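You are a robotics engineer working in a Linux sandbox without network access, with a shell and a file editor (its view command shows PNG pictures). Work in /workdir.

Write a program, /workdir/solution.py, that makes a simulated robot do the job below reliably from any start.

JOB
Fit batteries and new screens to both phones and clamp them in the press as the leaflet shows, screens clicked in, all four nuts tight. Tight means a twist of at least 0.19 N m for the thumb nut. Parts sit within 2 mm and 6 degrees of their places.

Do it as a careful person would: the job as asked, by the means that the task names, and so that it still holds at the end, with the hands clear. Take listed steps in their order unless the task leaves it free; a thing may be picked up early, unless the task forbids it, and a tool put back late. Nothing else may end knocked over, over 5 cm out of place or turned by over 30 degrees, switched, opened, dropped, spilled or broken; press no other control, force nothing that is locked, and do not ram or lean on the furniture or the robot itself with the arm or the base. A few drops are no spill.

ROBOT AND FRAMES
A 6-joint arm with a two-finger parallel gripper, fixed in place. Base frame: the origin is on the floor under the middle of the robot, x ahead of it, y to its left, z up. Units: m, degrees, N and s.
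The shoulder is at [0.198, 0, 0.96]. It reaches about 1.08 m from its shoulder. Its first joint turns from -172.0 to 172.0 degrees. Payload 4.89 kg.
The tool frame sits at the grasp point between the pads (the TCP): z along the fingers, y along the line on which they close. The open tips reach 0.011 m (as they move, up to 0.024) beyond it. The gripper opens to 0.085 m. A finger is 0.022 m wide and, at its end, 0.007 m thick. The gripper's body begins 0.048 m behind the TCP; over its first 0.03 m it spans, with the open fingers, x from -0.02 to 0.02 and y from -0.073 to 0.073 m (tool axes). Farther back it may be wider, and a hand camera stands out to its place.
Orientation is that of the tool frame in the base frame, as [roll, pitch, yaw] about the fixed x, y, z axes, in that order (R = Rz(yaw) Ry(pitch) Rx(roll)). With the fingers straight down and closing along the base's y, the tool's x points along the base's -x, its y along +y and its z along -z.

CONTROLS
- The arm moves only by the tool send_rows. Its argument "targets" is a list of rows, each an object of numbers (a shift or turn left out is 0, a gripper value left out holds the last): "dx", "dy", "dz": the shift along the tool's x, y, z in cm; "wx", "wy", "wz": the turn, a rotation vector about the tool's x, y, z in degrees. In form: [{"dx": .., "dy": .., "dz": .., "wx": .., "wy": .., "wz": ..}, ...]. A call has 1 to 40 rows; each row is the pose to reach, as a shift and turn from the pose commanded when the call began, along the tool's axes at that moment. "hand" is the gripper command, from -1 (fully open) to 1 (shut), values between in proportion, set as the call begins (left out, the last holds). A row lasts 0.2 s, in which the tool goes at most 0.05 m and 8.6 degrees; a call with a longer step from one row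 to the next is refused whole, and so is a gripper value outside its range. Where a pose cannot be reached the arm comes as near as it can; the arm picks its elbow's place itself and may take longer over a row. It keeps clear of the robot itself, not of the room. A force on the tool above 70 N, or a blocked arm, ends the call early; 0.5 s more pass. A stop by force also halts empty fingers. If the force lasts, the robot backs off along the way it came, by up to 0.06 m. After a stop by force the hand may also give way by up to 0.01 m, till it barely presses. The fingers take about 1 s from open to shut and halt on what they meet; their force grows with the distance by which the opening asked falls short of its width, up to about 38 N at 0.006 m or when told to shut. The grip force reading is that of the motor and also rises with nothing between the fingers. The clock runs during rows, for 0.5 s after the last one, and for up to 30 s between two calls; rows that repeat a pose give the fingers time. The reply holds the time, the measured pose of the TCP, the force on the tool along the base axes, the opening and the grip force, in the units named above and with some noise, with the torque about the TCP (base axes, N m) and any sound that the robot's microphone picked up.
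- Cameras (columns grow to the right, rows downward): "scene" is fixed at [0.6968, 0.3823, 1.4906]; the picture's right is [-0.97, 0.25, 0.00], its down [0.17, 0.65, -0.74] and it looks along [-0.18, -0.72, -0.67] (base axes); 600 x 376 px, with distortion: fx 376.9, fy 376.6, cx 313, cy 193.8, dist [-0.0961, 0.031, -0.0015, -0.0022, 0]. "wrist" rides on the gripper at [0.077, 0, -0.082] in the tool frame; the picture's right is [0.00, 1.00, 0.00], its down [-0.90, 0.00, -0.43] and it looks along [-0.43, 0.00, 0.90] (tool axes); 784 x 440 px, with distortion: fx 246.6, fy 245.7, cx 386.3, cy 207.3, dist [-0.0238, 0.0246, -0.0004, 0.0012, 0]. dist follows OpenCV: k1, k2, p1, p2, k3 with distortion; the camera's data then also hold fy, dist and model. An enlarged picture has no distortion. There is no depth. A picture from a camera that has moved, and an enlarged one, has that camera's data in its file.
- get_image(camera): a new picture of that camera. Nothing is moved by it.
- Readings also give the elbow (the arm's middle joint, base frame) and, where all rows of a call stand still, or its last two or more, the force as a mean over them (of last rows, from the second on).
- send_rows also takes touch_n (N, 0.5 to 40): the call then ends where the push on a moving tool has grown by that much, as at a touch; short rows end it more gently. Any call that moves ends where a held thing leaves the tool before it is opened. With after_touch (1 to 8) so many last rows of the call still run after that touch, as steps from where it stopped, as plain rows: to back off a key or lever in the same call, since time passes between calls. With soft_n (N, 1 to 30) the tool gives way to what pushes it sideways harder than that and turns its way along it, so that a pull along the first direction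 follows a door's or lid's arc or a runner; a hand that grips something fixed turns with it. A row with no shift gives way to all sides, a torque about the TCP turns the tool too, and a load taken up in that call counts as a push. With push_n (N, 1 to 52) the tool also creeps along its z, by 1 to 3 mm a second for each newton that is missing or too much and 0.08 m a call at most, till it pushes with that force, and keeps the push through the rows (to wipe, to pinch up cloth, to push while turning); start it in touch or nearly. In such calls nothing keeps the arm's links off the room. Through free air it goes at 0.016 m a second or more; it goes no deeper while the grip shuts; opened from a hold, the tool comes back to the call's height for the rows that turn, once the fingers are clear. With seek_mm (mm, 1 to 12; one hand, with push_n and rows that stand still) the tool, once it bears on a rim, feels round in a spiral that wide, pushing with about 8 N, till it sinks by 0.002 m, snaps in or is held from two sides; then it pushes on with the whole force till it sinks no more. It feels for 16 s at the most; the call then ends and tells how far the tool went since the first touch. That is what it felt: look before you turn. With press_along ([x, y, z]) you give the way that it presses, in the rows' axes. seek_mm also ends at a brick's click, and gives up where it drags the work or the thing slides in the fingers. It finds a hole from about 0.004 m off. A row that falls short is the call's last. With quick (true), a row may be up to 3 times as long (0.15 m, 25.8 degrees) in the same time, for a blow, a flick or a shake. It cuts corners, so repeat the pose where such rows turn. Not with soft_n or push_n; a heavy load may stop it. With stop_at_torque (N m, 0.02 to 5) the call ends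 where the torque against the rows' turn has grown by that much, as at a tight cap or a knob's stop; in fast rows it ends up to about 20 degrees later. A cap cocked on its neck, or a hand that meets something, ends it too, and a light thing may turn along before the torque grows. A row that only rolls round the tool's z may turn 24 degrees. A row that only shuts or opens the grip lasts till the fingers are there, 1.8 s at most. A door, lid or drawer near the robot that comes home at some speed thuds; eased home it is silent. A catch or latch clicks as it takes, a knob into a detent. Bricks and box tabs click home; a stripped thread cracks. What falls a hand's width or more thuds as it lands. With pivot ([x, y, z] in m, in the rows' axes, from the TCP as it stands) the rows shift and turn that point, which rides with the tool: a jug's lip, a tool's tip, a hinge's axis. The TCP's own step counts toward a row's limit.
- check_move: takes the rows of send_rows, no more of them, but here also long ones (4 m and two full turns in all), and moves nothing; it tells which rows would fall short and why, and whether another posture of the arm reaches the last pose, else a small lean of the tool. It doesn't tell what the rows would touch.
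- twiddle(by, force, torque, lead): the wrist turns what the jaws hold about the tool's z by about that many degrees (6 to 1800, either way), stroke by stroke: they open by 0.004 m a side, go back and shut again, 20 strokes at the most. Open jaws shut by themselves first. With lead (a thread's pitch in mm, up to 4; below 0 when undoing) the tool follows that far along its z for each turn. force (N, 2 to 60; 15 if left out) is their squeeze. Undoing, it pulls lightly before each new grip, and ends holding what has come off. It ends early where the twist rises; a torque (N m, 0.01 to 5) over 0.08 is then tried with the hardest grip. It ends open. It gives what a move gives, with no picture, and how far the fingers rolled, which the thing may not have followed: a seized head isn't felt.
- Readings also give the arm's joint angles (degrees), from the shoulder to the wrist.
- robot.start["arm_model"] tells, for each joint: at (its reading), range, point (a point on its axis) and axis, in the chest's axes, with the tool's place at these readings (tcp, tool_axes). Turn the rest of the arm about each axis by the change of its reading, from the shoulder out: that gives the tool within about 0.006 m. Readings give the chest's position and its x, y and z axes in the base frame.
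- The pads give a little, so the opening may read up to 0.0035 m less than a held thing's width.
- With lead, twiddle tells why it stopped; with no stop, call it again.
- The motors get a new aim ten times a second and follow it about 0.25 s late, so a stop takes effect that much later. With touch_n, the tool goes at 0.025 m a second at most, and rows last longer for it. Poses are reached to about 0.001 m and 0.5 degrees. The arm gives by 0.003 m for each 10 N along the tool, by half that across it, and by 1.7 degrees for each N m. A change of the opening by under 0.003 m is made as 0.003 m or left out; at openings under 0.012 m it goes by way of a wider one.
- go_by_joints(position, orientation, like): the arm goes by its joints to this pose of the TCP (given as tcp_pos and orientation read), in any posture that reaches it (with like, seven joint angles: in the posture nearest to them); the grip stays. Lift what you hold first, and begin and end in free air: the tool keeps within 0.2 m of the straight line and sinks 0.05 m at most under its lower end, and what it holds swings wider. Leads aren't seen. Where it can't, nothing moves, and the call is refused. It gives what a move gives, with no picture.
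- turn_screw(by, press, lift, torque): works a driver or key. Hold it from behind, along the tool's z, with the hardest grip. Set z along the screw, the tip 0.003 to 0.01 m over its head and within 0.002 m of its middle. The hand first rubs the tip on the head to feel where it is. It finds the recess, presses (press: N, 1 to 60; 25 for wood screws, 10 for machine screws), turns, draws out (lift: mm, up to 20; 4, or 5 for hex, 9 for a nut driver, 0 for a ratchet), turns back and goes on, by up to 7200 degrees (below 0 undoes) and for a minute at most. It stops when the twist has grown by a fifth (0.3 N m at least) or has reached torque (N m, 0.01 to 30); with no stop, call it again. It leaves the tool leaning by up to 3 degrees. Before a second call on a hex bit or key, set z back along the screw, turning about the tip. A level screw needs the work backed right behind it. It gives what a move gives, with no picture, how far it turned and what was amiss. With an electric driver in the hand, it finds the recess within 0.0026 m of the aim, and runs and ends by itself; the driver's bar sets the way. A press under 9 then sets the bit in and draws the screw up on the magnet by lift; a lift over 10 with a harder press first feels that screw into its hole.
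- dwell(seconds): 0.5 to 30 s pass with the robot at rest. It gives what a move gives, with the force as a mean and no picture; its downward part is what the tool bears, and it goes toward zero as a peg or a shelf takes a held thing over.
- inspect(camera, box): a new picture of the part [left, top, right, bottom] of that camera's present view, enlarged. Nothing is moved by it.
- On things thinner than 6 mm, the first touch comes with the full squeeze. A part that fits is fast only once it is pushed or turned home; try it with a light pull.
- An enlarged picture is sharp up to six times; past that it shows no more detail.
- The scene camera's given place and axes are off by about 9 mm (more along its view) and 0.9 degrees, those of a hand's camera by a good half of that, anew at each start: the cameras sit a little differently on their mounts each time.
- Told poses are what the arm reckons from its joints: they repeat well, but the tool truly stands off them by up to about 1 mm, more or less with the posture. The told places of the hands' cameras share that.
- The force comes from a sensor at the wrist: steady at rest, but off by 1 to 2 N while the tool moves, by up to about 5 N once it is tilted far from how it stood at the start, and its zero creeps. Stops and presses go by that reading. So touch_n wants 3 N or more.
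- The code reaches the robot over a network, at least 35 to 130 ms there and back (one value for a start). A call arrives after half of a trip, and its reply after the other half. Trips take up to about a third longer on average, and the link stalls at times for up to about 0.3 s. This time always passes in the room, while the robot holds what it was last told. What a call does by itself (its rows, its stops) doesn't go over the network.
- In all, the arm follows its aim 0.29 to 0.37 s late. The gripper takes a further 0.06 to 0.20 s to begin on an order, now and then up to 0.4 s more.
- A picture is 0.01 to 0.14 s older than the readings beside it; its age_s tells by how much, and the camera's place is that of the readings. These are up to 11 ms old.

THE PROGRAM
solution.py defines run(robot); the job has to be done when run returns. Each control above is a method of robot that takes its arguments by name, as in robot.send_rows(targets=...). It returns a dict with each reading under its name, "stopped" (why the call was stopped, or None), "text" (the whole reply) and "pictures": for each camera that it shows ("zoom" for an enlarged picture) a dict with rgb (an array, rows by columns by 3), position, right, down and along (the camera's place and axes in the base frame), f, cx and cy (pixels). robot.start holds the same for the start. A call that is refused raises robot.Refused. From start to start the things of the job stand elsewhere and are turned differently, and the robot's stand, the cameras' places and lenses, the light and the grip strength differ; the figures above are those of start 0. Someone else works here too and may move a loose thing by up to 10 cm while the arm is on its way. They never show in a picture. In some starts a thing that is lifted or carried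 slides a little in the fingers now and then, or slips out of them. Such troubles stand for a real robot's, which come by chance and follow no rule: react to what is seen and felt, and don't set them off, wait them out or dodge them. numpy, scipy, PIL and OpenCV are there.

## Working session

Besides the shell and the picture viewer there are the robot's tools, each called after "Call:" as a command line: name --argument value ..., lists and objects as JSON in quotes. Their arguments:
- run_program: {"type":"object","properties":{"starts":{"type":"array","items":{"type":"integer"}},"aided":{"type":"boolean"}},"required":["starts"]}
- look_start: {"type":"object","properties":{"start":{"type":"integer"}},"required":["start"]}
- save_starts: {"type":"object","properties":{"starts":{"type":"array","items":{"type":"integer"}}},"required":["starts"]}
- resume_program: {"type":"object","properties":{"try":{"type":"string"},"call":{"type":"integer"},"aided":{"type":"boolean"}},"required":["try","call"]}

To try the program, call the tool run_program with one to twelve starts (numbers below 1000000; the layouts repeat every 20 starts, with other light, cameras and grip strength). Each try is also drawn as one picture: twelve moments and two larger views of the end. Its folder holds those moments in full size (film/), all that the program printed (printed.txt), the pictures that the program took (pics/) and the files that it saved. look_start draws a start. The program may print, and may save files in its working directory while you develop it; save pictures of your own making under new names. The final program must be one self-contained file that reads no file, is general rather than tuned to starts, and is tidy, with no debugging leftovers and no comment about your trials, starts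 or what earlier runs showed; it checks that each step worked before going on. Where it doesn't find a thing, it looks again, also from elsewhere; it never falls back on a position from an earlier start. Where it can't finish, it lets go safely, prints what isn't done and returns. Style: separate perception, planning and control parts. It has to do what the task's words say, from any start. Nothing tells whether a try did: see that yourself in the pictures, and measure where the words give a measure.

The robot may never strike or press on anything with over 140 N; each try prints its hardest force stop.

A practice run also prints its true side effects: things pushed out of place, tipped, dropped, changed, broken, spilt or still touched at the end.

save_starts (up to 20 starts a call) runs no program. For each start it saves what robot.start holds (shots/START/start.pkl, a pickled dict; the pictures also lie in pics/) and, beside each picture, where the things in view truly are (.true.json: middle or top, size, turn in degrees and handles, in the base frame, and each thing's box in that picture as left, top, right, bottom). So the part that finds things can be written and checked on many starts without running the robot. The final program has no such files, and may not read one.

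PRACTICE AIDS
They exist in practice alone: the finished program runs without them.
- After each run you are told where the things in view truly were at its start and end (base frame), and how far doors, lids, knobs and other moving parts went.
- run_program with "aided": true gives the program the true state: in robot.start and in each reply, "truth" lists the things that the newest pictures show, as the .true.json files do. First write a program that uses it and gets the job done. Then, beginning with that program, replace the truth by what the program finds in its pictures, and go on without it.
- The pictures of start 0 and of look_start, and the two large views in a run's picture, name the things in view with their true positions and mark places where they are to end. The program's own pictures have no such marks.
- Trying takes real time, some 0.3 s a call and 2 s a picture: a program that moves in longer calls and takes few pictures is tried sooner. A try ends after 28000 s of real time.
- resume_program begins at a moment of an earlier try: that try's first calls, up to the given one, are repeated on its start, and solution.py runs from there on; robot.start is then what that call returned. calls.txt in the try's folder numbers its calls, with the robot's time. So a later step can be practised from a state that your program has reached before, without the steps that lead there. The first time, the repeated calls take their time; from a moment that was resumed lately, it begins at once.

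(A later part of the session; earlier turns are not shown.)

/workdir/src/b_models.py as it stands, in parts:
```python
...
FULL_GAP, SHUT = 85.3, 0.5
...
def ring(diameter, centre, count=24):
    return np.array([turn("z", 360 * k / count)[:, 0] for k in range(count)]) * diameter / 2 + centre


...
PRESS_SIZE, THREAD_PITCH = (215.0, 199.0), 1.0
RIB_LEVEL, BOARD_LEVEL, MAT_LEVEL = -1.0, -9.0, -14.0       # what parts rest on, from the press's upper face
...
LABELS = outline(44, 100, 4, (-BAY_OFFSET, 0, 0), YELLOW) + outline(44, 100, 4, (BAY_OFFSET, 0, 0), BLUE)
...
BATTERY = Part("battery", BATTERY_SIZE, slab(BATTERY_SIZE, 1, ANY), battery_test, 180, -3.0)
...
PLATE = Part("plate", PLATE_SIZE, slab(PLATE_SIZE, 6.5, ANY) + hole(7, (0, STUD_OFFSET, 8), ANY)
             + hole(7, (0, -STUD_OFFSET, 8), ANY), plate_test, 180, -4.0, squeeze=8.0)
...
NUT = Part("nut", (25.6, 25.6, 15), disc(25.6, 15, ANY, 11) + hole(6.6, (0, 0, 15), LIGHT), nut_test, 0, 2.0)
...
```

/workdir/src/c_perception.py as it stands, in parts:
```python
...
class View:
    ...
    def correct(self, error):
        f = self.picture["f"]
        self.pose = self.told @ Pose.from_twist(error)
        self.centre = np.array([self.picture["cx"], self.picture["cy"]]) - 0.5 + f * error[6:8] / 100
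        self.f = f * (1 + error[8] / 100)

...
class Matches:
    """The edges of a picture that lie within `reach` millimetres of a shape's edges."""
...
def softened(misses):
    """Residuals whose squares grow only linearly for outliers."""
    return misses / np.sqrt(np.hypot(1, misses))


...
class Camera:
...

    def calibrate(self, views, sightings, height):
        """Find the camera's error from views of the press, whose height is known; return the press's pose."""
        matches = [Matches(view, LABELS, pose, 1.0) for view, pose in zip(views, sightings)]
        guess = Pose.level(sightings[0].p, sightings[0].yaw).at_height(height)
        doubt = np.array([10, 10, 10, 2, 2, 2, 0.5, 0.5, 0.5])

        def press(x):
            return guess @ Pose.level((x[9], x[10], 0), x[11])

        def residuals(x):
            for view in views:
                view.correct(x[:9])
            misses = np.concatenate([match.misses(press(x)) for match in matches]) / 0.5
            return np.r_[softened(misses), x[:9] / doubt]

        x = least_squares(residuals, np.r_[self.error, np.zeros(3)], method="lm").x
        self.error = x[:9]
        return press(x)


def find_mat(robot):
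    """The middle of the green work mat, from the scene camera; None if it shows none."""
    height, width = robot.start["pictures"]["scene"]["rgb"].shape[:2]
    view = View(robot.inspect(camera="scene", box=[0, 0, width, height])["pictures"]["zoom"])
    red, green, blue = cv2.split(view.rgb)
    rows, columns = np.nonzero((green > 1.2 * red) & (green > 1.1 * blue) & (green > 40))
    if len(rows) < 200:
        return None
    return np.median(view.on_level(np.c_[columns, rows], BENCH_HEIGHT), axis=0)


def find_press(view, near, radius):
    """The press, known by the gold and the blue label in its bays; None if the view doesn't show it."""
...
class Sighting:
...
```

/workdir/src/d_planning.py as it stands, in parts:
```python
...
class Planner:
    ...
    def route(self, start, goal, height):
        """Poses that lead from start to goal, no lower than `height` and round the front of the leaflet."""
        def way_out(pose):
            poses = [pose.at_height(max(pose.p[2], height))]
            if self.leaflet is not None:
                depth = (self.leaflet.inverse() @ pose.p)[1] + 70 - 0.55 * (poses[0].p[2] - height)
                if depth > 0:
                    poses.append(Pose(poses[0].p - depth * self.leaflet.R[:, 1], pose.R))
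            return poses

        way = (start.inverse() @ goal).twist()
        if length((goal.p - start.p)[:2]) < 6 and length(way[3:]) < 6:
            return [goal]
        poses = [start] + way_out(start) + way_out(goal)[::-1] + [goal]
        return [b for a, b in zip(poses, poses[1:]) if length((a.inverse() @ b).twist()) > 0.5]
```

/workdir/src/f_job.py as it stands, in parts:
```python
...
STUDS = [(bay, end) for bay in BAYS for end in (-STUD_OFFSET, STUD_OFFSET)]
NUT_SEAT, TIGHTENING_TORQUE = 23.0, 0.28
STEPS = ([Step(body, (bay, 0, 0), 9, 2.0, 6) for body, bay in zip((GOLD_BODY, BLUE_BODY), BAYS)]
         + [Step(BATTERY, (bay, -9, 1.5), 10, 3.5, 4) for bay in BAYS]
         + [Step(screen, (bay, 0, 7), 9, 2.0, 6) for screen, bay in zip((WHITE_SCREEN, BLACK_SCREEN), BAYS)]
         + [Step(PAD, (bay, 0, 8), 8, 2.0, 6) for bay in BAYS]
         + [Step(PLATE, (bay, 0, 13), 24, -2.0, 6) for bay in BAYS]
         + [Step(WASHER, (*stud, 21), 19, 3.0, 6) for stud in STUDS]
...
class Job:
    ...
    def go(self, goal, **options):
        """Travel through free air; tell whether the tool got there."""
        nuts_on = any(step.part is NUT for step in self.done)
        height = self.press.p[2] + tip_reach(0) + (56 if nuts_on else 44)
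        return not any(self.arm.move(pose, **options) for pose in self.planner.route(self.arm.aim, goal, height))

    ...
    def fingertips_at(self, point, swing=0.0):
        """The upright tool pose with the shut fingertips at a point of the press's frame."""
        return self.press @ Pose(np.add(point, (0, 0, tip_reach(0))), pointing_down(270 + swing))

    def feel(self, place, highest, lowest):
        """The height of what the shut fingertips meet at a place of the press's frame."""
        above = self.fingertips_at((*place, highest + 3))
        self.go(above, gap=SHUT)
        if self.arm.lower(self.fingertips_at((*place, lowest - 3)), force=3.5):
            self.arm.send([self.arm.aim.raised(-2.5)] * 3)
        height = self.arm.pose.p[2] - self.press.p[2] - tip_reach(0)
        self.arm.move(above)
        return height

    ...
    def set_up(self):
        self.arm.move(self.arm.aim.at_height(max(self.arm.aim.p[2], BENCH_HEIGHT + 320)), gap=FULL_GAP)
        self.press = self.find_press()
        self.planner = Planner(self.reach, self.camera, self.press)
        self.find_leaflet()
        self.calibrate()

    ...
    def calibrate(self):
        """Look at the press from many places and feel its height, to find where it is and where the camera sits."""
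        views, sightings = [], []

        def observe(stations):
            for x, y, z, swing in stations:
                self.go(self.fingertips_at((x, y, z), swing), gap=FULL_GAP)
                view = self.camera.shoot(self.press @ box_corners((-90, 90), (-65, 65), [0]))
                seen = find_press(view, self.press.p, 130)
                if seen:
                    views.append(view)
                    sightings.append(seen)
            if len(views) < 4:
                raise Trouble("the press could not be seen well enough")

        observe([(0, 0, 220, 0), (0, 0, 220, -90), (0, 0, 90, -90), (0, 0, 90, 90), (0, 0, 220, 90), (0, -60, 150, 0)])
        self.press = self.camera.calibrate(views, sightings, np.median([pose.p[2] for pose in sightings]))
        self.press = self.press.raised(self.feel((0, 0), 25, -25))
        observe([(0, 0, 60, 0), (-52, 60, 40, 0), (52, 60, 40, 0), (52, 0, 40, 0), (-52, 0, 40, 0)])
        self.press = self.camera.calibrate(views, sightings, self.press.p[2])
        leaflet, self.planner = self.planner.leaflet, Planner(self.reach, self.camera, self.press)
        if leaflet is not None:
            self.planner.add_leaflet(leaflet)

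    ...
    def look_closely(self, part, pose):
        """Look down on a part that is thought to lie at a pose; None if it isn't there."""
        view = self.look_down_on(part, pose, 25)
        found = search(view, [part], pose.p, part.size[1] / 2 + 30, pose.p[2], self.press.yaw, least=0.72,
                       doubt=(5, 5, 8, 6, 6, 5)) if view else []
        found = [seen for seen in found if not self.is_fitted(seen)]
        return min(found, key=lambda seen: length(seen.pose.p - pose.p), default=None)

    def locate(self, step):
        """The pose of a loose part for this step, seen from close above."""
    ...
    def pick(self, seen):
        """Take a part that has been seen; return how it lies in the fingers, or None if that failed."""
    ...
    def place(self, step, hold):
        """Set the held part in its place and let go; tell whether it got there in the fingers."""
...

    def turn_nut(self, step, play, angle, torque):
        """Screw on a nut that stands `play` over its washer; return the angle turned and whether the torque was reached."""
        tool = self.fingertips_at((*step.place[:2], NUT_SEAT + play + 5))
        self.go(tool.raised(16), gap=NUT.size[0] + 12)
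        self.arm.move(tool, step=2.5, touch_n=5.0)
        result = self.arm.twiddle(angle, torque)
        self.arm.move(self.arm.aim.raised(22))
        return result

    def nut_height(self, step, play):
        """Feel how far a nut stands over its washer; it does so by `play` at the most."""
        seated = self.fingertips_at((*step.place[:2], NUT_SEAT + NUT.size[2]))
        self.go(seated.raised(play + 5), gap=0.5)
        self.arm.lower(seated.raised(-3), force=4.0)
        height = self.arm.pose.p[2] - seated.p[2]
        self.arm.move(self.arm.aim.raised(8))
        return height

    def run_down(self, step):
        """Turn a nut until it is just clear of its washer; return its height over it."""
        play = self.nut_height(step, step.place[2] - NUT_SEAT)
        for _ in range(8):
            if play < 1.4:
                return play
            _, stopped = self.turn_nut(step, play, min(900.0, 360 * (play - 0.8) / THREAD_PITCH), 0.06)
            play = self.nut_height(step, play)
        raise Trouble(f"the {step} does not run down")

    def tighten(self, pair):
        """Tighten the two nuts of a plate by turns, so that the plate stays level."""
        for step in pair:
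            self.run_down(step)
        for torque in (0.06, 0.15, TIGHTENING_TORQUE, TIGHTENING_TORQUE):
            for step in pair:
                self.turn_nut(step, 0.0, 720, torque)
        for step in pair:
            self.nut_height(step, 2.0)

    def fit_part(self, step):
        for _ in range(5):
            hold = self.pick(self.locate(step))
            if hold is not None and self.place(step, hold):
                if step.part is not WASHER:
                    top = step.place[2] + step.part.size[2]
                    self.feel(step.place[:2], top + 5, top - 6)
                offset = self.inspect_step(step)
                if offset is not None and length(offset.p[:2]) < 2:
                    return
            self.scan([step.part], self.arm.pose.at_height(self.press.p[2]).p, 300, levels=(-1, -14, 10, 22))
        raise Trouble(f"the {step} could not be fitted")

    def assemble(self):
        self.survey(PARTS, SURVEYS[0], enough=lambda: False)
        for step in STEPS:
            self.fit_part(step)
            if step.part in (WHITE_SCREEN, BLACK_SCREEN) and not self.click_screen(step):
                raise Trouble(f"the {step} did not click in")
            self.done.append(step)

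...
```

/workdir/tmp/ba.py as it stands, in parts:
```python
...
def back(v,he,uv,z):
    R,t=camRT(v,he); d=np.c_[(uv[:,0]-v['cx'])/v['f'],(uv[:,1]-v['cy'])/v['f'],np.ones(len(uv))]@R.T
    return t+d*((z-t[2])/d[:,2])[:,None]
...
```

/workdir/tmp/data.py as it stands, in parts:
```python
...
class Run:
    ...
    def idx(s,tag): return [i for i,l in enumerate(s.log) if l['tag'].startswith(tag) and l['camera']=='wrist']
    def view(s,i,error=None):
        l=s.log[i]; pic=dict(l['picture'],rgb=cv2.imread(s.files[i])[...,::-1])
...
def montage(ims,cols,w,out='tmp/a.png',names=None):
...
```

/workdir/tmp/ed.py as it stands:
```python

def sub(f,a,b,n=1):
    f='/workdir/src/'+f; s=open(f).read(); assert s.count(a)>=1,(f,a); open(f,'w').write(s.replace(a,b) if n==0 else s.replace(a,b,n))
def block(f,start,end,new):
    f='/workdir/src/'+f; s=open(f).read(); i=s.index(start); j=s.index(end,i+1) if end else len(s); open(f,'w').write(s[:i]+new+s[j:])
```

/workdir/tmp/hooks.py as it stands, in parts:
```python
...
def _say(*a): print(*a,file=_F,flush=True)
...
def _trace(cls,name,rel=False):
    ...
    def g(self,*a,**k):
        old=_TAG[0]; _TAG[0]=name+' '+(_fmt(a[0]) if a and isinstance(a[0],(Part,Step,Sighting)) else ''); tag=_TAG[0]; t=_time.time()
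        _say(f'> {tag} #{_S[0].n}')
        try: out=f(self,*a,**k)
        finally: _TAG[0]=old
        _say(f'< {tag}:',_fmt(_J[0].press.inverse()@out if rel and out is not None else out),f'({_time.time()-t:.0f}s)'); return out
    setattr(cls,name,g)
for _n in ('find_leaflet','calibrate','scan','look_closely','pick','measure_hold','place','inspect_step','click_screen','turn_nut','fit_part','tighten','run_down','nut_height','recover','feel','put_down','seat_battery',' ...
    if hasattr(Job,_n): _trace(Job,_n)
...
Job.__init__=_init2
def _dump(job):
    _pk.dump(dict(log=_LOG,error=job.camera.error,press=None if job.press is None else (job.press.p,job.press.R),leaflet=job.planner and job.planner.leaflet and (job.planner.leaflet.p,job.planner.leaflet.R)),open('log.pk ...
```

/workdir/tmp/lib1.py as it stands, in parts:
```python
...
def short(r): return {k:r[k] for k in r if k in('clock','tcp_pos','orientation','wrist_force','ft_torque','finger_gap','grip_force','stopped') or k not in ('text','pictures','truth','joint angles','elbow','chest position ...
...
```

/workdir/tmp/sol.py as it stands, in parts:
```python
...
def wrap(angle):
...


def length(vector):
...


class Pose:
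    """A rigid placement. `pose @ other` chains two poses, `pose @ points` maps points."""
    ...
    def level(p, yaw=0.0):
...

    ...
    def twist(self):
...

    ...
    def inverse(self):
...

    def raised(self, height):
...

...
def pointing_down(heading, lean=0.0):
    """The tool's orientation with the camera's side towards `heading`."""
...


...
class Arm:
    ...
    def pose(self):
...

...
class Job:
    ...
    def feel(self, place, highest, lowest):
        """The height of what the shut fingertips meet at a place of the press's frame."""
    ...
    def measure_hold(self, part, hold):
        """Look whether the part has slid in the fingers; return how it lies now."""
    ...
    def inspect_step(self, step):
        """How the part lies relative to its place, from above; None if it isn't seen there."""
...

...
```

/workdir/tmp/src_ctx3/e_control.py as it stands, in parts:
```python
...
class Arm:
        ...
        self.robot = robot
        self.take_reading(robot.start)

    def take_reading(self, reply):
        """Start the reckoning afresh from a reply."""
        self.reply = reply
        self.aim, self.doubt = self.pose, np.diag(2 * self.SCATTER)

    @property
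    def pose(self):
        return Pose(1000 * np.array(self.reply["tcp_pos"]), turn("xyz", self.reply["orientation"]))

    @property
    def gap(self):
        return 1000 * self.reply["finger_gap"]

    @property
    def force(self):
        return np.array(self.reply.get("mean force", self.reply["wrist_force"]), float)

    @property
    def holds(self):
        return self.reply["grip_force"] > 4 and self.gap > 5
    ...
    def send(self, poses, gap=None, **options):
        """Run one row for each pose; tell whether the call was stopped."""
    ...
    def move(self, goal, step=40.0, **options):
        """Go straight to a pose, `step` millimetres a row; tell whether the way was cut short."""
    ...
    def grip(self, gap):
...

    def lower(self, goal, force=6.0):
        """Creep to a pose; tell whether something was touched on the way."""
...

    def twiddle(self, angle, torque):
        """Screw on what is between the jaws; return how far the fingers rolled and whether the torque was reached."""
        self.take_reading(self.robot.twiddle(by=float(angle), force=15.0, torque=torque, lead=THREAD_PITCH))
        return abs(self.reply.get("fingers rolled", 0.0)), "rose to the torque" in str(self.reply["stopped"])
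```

```bash
cd /workdir && sed -n '/> calibrate/,/< calibrate/p' runs/021_start21/trace.txt | cut -c1-190 | head -32; python - <<'E'
import sys; sys.path.insert(0,'tmp')
from data import *
r=Run('runs/021_start23')
c=r.idx('calibrate'); print(c)
montage([r.view(i).rgb for i in c],4,320)
E
```

```text
> calibrate  #6
    #7 8.6 send {'hand': -1.0} p[ -0.   -0.2 244.4] F[0.1 0.2 0.8] T0.02 gap 85.1/0.1
    #8 picture 3
    #9 12.2 send {'hand': -1.0} p[ -0.1   0.1 243.7] F[ 0.4 -0.2  0.6] T0.02 gap 85.1/0.0
    #10 picture 4
    #11 14.1 send {'hand': -1.0} p[ -0.    0.6 113.6] F[0.  0.1 0.5] T0.02 gap 85.1/0.1
    #12 picture 5
    #13 17.6 send {'hand': -1.0} p[  0.7  -0.1 113.7] F[0.4 0.5 0.2] T0.01 gap 85.1/0.2 !! out of reach, approached as far as the arm can: row 13 (row 13: joint 6 at its end (1 is at the sho
    #14 picture 6
    #15 18.7 send {'hand': -1.0} p[  2.2   0.1 114.6] F[ 0.8 -1.   0. ] T0.0 gap 85.1/0.1 !! out of reach, approached as far as the arm can: row 1 (row 1: joint 6 at its end (1 is at the sho
    #16 picture 7
    #17 19.8 send {'hand': -1.0} p[  3.1  -0.6 114.8] F[ 0.7 -0.1  0.4] T0.01 gap 85.1/0.0 !! out of reach, approached as far as the arm can: row 1 (row 1: joint 6 at its end (1 is at the sh
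    #18 picture 8
> feel  #18
    #19 21.6 send {'hand': 0.99} p[  5.9   0.5 116.2] F[0.6 0.3 1. ] T0.02 gap 0.0/24.2 !! out of reach, approached as far as the arm can: row 1 (row 1: joint 6 at its end (1 is at the shoul
    #20 22.9 send {'touch_n': 3.5} p[  8.9   0.2 115.3] F[0.3 0.3 1.4] T0.01 gap 0.0/28.8 !! out of reach, approached as far as the arm can: row 3 (row 3: joint 6 at its end (1 is at the sho
    #21 24.3 send {} p[  8.9   0.3 111.9] F[0.3 0.7 0.8] T0.03 gap 0.0/28.7
    #22 25.2 send {} p[  8.9   0.3 112. ] F[0.3 1.  0.8] T0.03 gap 0.0/29.3 !! out of reach, approached as far as the arm can: row 1 (row 1: joint 6 at its end (1 is at the shoulder); short 
< feel : 87.7547049875457 (4s)
    #23 26.5 send {'hand': -1.0} p[ 9.8 -0.1 68.3] F[0.  0.3 0. ] T0.01 gap 76.3/0.0
    #24 27.4 send {'hand': -1.0} p[ 9.7 -0.  68.1] F[-0.1  0.2  0.1] T0.0 gap 85.1/0.1 !! out of reach, approached as far as the arm can: row 1 (row 1: joint 6 at its end (1 is at the should
    #25 picture 9
    #26 29.1 send {'hand': -1.0} p[11.2  0.2 68.3] F[ 0.7  0.5 -0.1] T0.01 gap 85.1/0.0 !! out of reach, approached as far as the arm can: row 1 (row 1: joint 6 at its end (1 is at the shoul
    #27 picture 10
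    #28 30.9 send {'hand': -1.0} p[11.9 -0.2 68.5] F[0.4 0.7 0.3] T0.0 gap 85.1/0.2 !! out of reach, approached as far as the arm can: row 1 (row 1: joint 6 at its end (1 is at the shoulder)
    #29 picture 11
    #30 32.5 send {'hand': -1.0} p[13.4  0.1 68.3] F[0.5 0.4 0.1] T0.01 gap 85.1/0.1 !! out of reach, approached as far as the arm can: row 1 (row 1: joint 6 at its end (1 is at the shoulder
    #31 picture 12
    #32 34.3 send {'hand': -1.0} p[13.4  0.1 68.3] F[0.9 0.6 0.5] T0.01 gap 85.1/0.2 !! out of reach, approached as far as the arm can: row 1 (row 1: joint 6 at its end (1 is at the shoulder
    #33 picture 13
< calibrate : None (31s)
[3, 4, 5, 6, 7, 8, 9, 10, 11, 12, 13]
```

View /workdir/tmp/a.png

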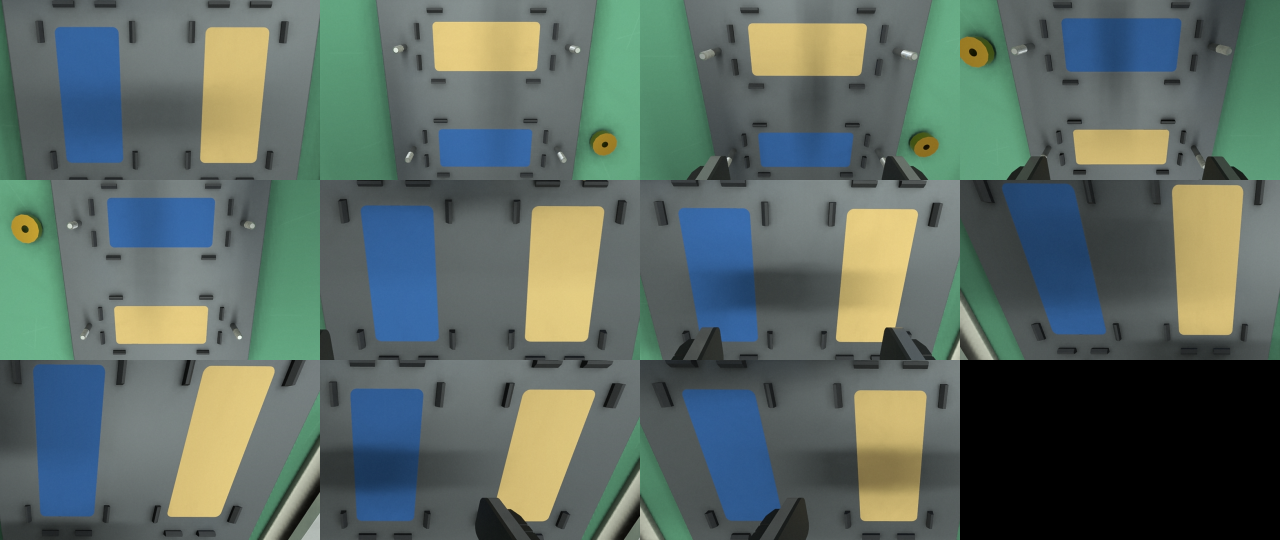

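```bash
cd /workdir && cat > tmp/t5.py <<'E'
import sys; sys.path.insert(0,'tmp')
from data import *
for d in sys.argv[1:]:
    r=Run(d); c=r.idx('calibrate')
    views=[r.view(i,np.zeros(9)) for i in c]
    for v in views:
        s=find_press(v,r.press.p,130)
        print(d[-2:],s and (r.press.inverse()@s).twist(), v.picture['f'])
E
python tmp/t5.py runs/021_start23; grep -A3 "^> feel" runs/021_start23/trace.txt | head -8 | cut -c1-150
```

```text
23 [ 7.82 -8.49 -2.49  0.37 -0.02 -0.3 ] 1094.6
23 [ 8.29 -3.66 -2.47 -0.05  0.23 -0.31] 785.0
23 [ 8.12 -3.2  -2.7  -0.04  0.13 -0.3 ] 523.0
23 [13.15 -9.58 -2.76  0.33  0.21 -0.31] 524.4
23 [12.32 -8.89 -2.49  0.37  0.24 -0.31] 784.0
23 [ 7.92 -8.84 -2.18  0.21 -0.06 -0.3 ] 1089.9
23 [ 7.57 -8.86 -2.59  0.3  -0.05 -0.3 ] 646.7
23 [ 7.14 -9.35 -2.83  0.25 -0.09 -0.33] 472.6
23 [ 7.34 -8.72 -3.03  0.31 -0.05 -0.32] 476.9
23 [ 7.36 -8.78 -2.74  0.31 -0.06 -0.3 ] 589.4
23 [ 7.48 -9.35 -2.48  0.25 -0.1  -0.32] 583.6
> feel  #18
    #19 28.5 send {'hand': 0.99} p[ 0.2  0.4 68.2] F[-0.3  0.3  0.5] T0.01 gap 0.0/26.1
    #20 29.8 send {'hand': 0.99} p[-0.  -0.1 52.6] F[-0.3  0.2  0.6] T-0.01 gap 0.0/26.0
    #21 36.3 send {'touch_n': 3.5} p[ 0.2 -0.1 26.6] F[0.4 0.2 1. ] T0.01 gap 0.0/25.4 !! stopped in row 30: touch
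--
> feel  #40
    #41 57.6 send {'hand': 0.99} p[-41.6  -7.   68.1] F[0.2 0.3 0.1] T-0.02 gap 20.0/1.0
    #42 59.3 send {'hand': 0.99} p[-84.2 -78.3  68.1] F[-0.4 -0.2  0.4] T0.01 gap 0.0/20.6
```

```bash
cd /workdir && python - <<'E'
import sys; sys.path.insert(0,'tmp')
from ed import *
block('c_perception.py','    def calibrate','def find_mat','''    def calibrate(self, matches, guess):
        """Find the camera's error from the labels' edges in several views; return the pose of the press.

        The height of the press is taken from the guess, since upright views cannot tell it from the camera's.
        """
        doubt = np.array([10, 10, 10, 2, 2, 2, 0.5, 0.5, 0.5])

        def press(x):
            return guess @ Pose.level((x[9], x[10], 0), x[11])

        def residuals(x):
            for match in matches:
                match.view.correct(x[:9])
            misses = np.concatenate([match.misses(press(x)) for match in matches]) / 0.5
            return np.r_[softened(misses), x[:9] / doubt]

        x = least_squares(residuals, np.r_[self.error, np.zeros(3)], method="lm").x
        self.error = x[:9]
        return press(x)


''')
J='f_job.py'
sub(J,'''        views, sightings = [], []

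        def observe''','''        matches = []

        def observe''')
sub(J,'''                    views.append(view)
                    sightings.append(seen)
            if len(views) < 4:''','''                    matches.append(Matches(view, LABELS, seen, 1.0))
            if len(matches) < 4:''')
sub(J,'self.camera.calibrate(views, sightings, np.median([pose.p[2] for pose in sightings]))','self.camera.calibrate(matches, self.press)')
sub(J,'self.camera.calibrate(views, sightings, self.press.p[2])','self.camera.calibrate(matches, self.press)')
sub('d_planning.py','''        poses = [start] + way_out(start) + way_out(goal)[::-1] + [goal]
''','''        out, back = way_out(start), way_out(goal)[::-1]
        if abs(wrap(start.yaw - self.heading) - wrap(goal.yaw - self.heading)) > 150:
            out.append(Pose((out[-1].p + back[0].p) / 2, pointing_down(self.heading)))
        poses = [start] + out + back + [goal]
''')
E
./build.sh tmp/hooks.py tmp/main2.py; cat > tmp/t5.py <<'E'
import sys; sys.path.insert(0,'tmp')
from data import *
class C(Camera):
    def __init__(s): s.error=np.zeros(9)
for d in sys.argv[1:]:
    r=Run(d); c=r.idx('calibrate')
    views=[r.view(i,np.zeros(9)) for i in c]
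    ss=[find_press(v,r.press.p,130) for v in views]
    m=[Matches(v,LABELS,s,1.0) for v,s in zip(views,ss) if s]
    cam=C(); p=cam.calibrate(m,r.press)
    print(d[-2:],len(m),p.p,round(p.yaw,2),cam.error,'res',np.array([np.median(abs(k.misses(p)))/k.scale for k in m]))
E
python tmp/t5.py runs/021_start{23,24,28,29,30,31}; python tmp/ano.py 021_start2[489] 8;  python tmp/ano.py 021_start30 8
```

```text
23 11 [ 519.67 -248.83  754.3 ] -134.88 [-3.75  4.24 -1.28  0.29  0.25 -0.21  0.04 -0.14  0.09] res [0.05 0.1  0.17 0.19 0.26 0.06 0.12 0.07 0.11 0.05 0.03]
24 11 [ 588.35 -390.34  754.3 ] -134.97 [-2.65 -1.12 -4.99  0.35 -0.42  0.08 -0.04  0.15  0.21] res [0.13 0.15 0.08 0.07 0.06 0.09 0.08 0.05 0.06 0.13 0.1 ]
28 11 [ 447.16 -390.04  753.8 ] -134.93 [ 1.09  0.88 -5.23  0.11  0.1   0.31 -0.23 -0.17 -0.08] res [0.08 0.16 0.12 0.06 0.09 0.14 0.14 0.06 0.08 0.08 0.19]
29 11 [ 553.32 -426.71  753.3 ] -135.08 [-1.94 -2.73  0.4   0.11 -0.02  0.53 -0.02 -0.18 -0.01] res [0.09 0.08 0.11 0.06 0.06 0.09 0.07 0.08 0.05 0.07 0.06]
30 11 [ 553.09 -284.78  753.2 ] -134.82 [ 3.66  1.38  1.65 -0.72  0.07  0.13 -0.02  0.08  0.04] res [0.06 0.24 0.33 0.28 0.25 0.05 0.09 0.09 0.1  0.19 0.09]
31 11 [ 588.75 -248.46  753.7 ] -134.94 [ 1.33  2.14  3.22  0.09  0.39 -0.   -0.03 -0.05  0.02] res [0.13 0.36 0.09 0.1  0.19 0.04 0.14 0.07 0.03 0.04 0.09]
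== 021_start24 FAILED Trouble('no black screen was found') | 5 steps; wall 383
   #13 calibrate :   1.6   0.7 114.   out of reach, approached as far as the arm can: row 12 (row 12: joint
   #15 calibrate :   1.6   0.7 114.   out of reach, approached as far as the arm can: row 1 (row 1: joint 6
   #223 click_screen white screen : -51.4   0.5  47.1  heard: pop
   #253 look_closely black screen None
   #267 look_closely black screen None
   #311 look_closely black screen None
== 021_start28 18 steps; wall 645
   #113 pick <blue phone body [161.62 -87.6   -1 None
== 021_start29 18 steps; wall 704
   #322 RETRY measure_hold plate
== 021_start30 18 steps; wall 690
```

```bash
cd /workdir && cat > tmp/st.py <<'E'
import sys,re,glob,numpy as np
# per part: hold y, slides, short, felt height, inspected offset
for d in sorted(glob.glob('runs/'+sys.argv[1]+'*')):
    T=open(d+'/trace.txt').read(); out=[]
    for blk in re.split(r'\n> fit_part ',T)[1:]:
        name=''.join(w[0] for w in blk.split(' in the')[0].split()[:2])+blk.split()[0][1:3]
        nums=lambda s:[float(x) for x in re.findall(r'-?\d+\.?\d*(?:e-?\d+)?',s)]
        pk=re.findall(r'< pick <.*?>: (\[.*?\])',blk); mh=re.findall(r'< measure_hold.*?: (\[.*?\])',blk)
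        if not pk or not mh: out.append(name+' -'); continue
        a,b=np.array(nums(pk[-1])),np.array(nums(mh[-1]))
        ins=re.findall(r'< inspect_step.*?: (\[.*?\])',blk); fe=re.findall(r'< feel.*?: (\S+)',blk)
        o=nums(ins[-1]) if ins else [9,9,9,9,9,9]
        out.append(f"{name} h{a[1]:.1f}"+(f" SLIDE{(b-a).round(1)}" if np.linalg.norm(b-a)>0.5 else '')+(f" f{float(fe[0]):.1f}" if fe else '')+f" o{o[0]:.1f},{o[1]:.1f}")
    print(d[-7:],' | '.join(out))
E
python tmp/st.py 021_start2[489]; python tmp/st.py 021_start30; sed -n '/> fit_part plate in the blue/,/< fit_part/p' runs/021_start29/trace.txt | grep -E "touch_n|measure_hold" | cut -c1-170
```

```text
start24 gpol h4.9 f1.4 o0.2,-0.3 | bplu h0.1 SLIDE[-0.4  3.8 -0.5] f1.6 o-0.1,0.2 | bat h0.3 f6.3 o-0.7,0.5 | bat h1.9 SLIDE[0.  0.9 0.1] f5.6 o-0.4,1.0 | wshi h1.7 SLIDE[ 0.1  3.4 -0.1] f9.3 o0.5,0.4 | bsla h1.0 f9.1 o-2.2,-0.1
start28 gpol h0.0 f1.4 o-0.3,-0.5 | bplu h0.0 f1.5 o-0.1,-0.5 | bat h0.1 f5.7 o-0.1,-0.4 | bat h0.1 f5.6 o-0.2,-0.6 | wshi h0.1 f9.4 o-0.5,-0.4 | bsla h0.1 SLIDE[-1.   0.   0.5] f9.4 o0.1,-1.0 | pad h0.2 f13.4 o-0.5,-0.8 | pad h0.1 f13.4 o-0.5,-1.1 | pla h0.1 f21.2 o-0.3,-0.6 | pla h0.1 f21.2 o-0.5,-0.8 | waas h0.1 o-0.1,0.2 | waas h0.1 o-0.5,-0.0 | waas h0.1 o-0.5,-0.2 | waas h0.1 o-0.1,-0.3 | naut h0.1 f44.3 o-0.1,0.1 | naut h0.0 f44.0 o0.3,0.1 | naut h0.1 f44.1 o-0.0,-0.2 | naut h0.1 f44.1 o0.5,-0.2
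start29 gpol h-0.2 f1.3 o-0.1,-0.3 | bplu h-0.2 f1.4 o0.1,0.2 | bat h-0.3 f5.5 o-0.4,-0.7 | bat h-0.3 SLIDE[-0.8  0.   1.3] f6.5 o-0.2,-0.6 | wshi h-0.2 f9.5 o-0.2,0.2 | bsla h-0.2 SLIDE[-1.  -0.   0.3] f9.4 o-0.1,-0.3 | pad h-0.3 f13.5 o-0.5,0.5 | pad h-0.2 f13.5 o-0.4,0.8 | pla h-0.2 f21.4 o0.8,-0.4 | pla h-0.2 SLIDE[0.1 0.  3.1] f21.1 o-0.4,-0.0 | waas h-0.3 o-0.6,0.1 | waas h-0.2 o-0.3,0.1 | waas h-0.2 o-0.6,0.2 | waas h-0.3 o-0.5,0.5 | naut h-0.3 f44.1 o0.0,-0.2 | naut h-0.2 f43.9 o-0.1,-0.1 | naut h-0.3 f44.3 o0.1,0.1 | naut h-0.2 f44.0 o0.0,0.1
start30 gpol h1.0 f1.4 o-0.6,0.2 | bplu h0.9 f1.4 o-0.3,-0.5 | bat h1.0 f6.2 o-0.6,0.4 | bat h1.0 f5.8 o0.1,-0.9 | wshi h1.0 f9.4 o-0.8,0.4 | bsla h1.0 f9.4 o-0.4,-0.6 | pad h1.0 f13.4 o-0.4,0.0 | pad h1.0 f13.4 o-1.1,-0.4 | pla h1.1 f21.2 o-0.8,-0.1 | pla h1.0 f21.4 o-0.8,-0.8 | waas h1.0 o-0.5,-0.0 | waas h1.0 o-0.8,0.1 | waas h1.0 o-0.3,-0.6 | waas h1.1 o-0.3,0.3 | naut h1.0 f44.2 o-0.3,0.0 | naut h1.0 f44.2 o0.2,0.4 | naut h1.1 f44.2 o0.2,-0.2 | naut h1.0 f44.2 o0.1,-0.3
    #353 517.6 send {'touch_n': 5.0} p[162.3  37.1  14.2] F[-0.9 -0.9  0.4] T-0.02 gap 68.4/0.1
> measure_hold plate #359
< measure_hold plate: [ 0.1  -0.21 19.21] look [-0.01  0.09 -0.24  0.01  0.    0.01] (1s)
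    #362 532.6 send {'touch_n': 6.0} p[51.8 -0.  32.7] F[ 0.7 -0.1 -0.8] T-0.03 gap 56.2/50.6 !! stopped in row 27: touch | blue p [ 1. -1. 29.] t0 | silico [-0.  0. 21.]
    #366 539.0 send {'touch_n': 3.5} p[51.7  0.1 45.4] F[ 0.3 -0.1  0.8] T-0.01 gap 0.0/36.3 !! stopped in row 10: touch
```

```bash
cd /workdir && python - <<'E'
import sys; sys.path.insert(0,'tmp')
from ed import *
J='f_job.py'
block('e_control.py','    def twiddle',None,'''    def roll(self, angle, step, **options):
        """Turn about the tool's axis, `step` degrees a row; tell whether the turn was cut short."""
        angles = np.linspace(0, angle, int(np.ceil(abs(angle) / step)) + 1)[1:]
        return self.send([self.aim @ Pose.level((0, 0, 0), a) for a in (*angles, angle)], **options)


''')
sub('e_control.py','''    @property
    def holds''','''    @property
    def twist(self):
        """The torque with which the tool is resisted in a clockwise turn, seen from above."""
        return self.reply["ft_torque"][2]

    @property
    def holds''')
sub(J,'''    def feel(self, place, highest, lowest):
        """The height of what the shut fingertips meet at a place of the press's frame."""''','''    def feel(self, place, highest, lowest, rub=0.0):
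        """The height of what the shut fingertips meet at a place of the press's frame, after rubbing in a circle."""''')
sub(J,'''            self.arm.send([self.arm.aim.raised(-2.5)] * 3)
''','''            pressing = self.arm.aim.raised(-2.5)
            circle = [Pose(pressing.p + offset, pressing.R) for offset in ring(2 * rub, 0, 12)] if rub else []
            self.arm.send([pressing] * 2 + circle + circle[:1] + [pressing] * 2)
''')
sub(J,'''                    self.feel(step.place[:2], top + 5, top - 6)
''','''                    if self.feel(step.place[:2], top + 5, top - 6) > top + 0.3 and step.part is BATTERY:
                        self.feel(step.place[:2], top + 5, top - 6, rub=2.0)
''')
block(J,'    def turn_nut','    def fit_part','''    def nut_height(self, step, play):
        """Feel how far a nut stands over the place where it is tight; it does so by about `play`."""
        top = NUT_SEAT + NUT.size[2]
        return self.feel(step.place[:2], top + play + 1.5, top) - top

    def straddle(self, step, play, swing):
        """Lower the open jaws round a nut."""
        tool = self.fingertips_at((*step.place[:2], NUT_SEAT + play + 4), swing)
        self.go(tool.raised(16), gap=NUT_OPENING)
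        self.arm.move(tool, step=2.5, touch_n=5.0)

    def run_down(self, step, play, facets):
        """Spin a free nut down by so many of its facets."""
        self.straddle(step, play, STROKE * FACET / 2)
        while facets > 0:
            stroke = min(facets, STROKE)
            self.arm.grip(NUT.size[0] - 4)
            self.arm.roll(stroke * FACET, 22, stop_at_torque=0.15)
            self.arm.grip(NUT_OPENING)
            facets, play = facets - stroke, play - stroke * FACET / 360 * THREAD_PITCH
            if facets > 0:
                self.arm.roll(-stroke * FACET, 22)
                self.arm.move(self.fingertips_at((*step.place[:2], NUT_SEAT + play + 4), STROKE * FACET / 2))

    def nip(self, step, swing):
        """Turn a nut on by a facet, or until it is tight; return the twist that it took and the swing reached."""
        self.straddle(step, 0.0, swing)
        idle = self.arm.twist
        self.arm.grip(SHUT)
        self.arm.roll(FACET, 3.0, stop_at_torque=max(0.03, TIGHTENING_TORQUE - (self.arm.twist - idle)))
        twist, swing = self.arm.twist - idle, wrap(self.arm.pose.yaw - self.planner.heading)
        self.arm.grip(NUT_OPENING)
        return twist, (swing + FACET / 2) % FACET - FACET / 2

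    def tighten(self, pair, skew=0.0):
        """Tighten the two nuts of a plate by turns, so that the plate stays level."""
        for step, goal in zip(pair, (0.8, 0.8 + skew)):
            play = self.nut_height(step, step.place[2] - NUT_SEAT)
            self.run_down(step, play, round((play - 1.5) / THREAD_PITCH * 360 / FACET))
            play = np.mean([self.nut_height(step, 1.5) for _ in range(2)])
            self.run_down(step, play, round((play - goal) / THREAD_PITCH * 360 / FACET))
        swings, twists = [STROKE * FACET / 2 % FACET] * 2, [0, 0]
        for _ in range(24):
            for k, step in enumerate(pair):
                twists[k], swings[k] = self.nip(step, swings[k])
            if min(twists) > 0.22:
                break
        for step in pair:
            self.nut_height(step, 0.5)

''')
sub(J,'NUT_SEAT, TIGHTENING_TORQUE = 23.0, 0.28','NUT_SEAT, NUT_OPENING, TIGHTENING_TORQUE = 23.0, 35.0, 0.28\nFACET, STROKE = 360 / 14, 9')
s=open('tmp/hooks.py').read()
s=s.replace("'turn_nut',","'nip',").replace("def _dump(job):\n    _pk.dump(dict(","def _dump(job):\n    _pk.dump(dict(start={k:v for k,v in job.robot.start.items() if k!='truth'},")
s=s.replace("isinstance(a[0],(Part,Step,Sighting))","isinstance(a[0],(Part,Step))").replace("        old=_TAG[0]; _TAG[0]=name+' '+(","        old=_TAG[0]; _TAG[0]=name+' '+(a[0].part.name if a and isinstance(a[0],Sighting) else ")
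open('tmp/hooks.py','w').write(s)
s=open('tmp/st.py').read().replace('< pick <.*?>: ','< pick .*?: ').replace('''f" f{float(fe[0]):.1f}"''','''" f"+"/".join(f"{float(x):.1f}" for x in fe)'''); open('tmp/st.py','w').write(s)
E
cat > tmp/main3.py <<'E'
def _true(job,part):
    t=job.robot.r.get_image(camera='wrist')['truth']+job.robot.r.get_image(camera='scene')['truth']
    c=[(job.press.inverse()@(1000*np.array(x['centre'])),x) for x in t if abs(1000*x['size'][2]-part.size[2])<0.6 and abs(1000*min(x['size'][:2])-part.size[0])<2]
    p,x=min(c,key=lambda e:length(e[0]-(0,-160,0))); return f"{p.round(0)} yaw {x['yaw']}"
def _drag_test(job,step):
    part=step.part; seen=job.locate(step); hold=job.pick(seen)
    if hold is None: return
    y=-160 if part is not PLATE else -135
    spot=job.press@Pose.level((0,y,MAT_LEVEL),90 if part is PLATE else 0); tool=spot@hold.pose.inverse()
    job.go(tool.raised(24)); job.arm.lower(tool.raised(-2)); job.arm.grip(part.size[0]+8); job.arm.move(job.arm.aim.raised(60))
    _say('DRAG',part.name,'start',_true(job,part)); x=0
    for depth,dx in ((1.5,20),(4,-20)):
        job.go(job.fingertips_at((x,y,MAT_LEVEL+part.size[2]+4)),gap=SHUT); job.arm.lower(job.fingertips_at((x,y,MAT_LEVEL-2)),3.5)
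        job.arm.send([job.arm.aim.raised(-depth)]*2); f=job.arm.force
        job.arm.move(Pose(job.arm.aim.p+job.press.R@(dx,0,0),job.arm.aim.R),step=3); f2=job.arm.force; job.arm.move(job.arm.aim.raised(70))
        r=_true(job,part); _say('DRAG',part.name,'by',dx,f.round(1),f2.round(1),r); x=float(r[1:].split()[0].rstrip(']'))
    job.loose=[s for s in job.loose]+[Sighting(part,job.press@Pose.level((x,y,MAT_LEVEL),spot.yaw-job.press.yaw),1.0,None)]
    seen=job.look_closely(part,job.loose.pop().pose); hold=seen and job.pick(seen)
    if hold and job.place(step,hold): job.inspect_step(step); return True
def run(robot):
    t0=_time.time(); job=Job(robot)
    try:
        job.set_up(); _say('PRESS',job.press.p,job.press.yaw,job.camera.error)
        mode=int(round(job.press.p[0]/35.355))%2
        if abs(job.press.p[0]-447)<5 and abs(job.press.p[1]+390)<5:
            fp=job.fit_part
            job.fit_part=lambda step: (step.place[0]<0 and step.place[1]<=0 and _drag_test(job,step)) or fp(step)
        job.assemble()
        nuts=[s for s in STEPS if s.part is NUT]
        job.tighten(nuts[:2]); job.tighten(nuts[2:],skew=0.3 if mode else -0.15); _say('SKEW',mode)
        job.arm.move(job.arm.aim.raised(80), gap=FULL_GAP)
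    except Exception as e:
        _say(_tb.format_exc()); print('FAILED',repr(e))
    finally:
        _dump(job); print(len(job.done),'steps; wall',round(_time.time()-t0))
E
./build.sh tmp/hooks.py tmp/main3.py && python -c "import solution"
```

```text
(no output)
```

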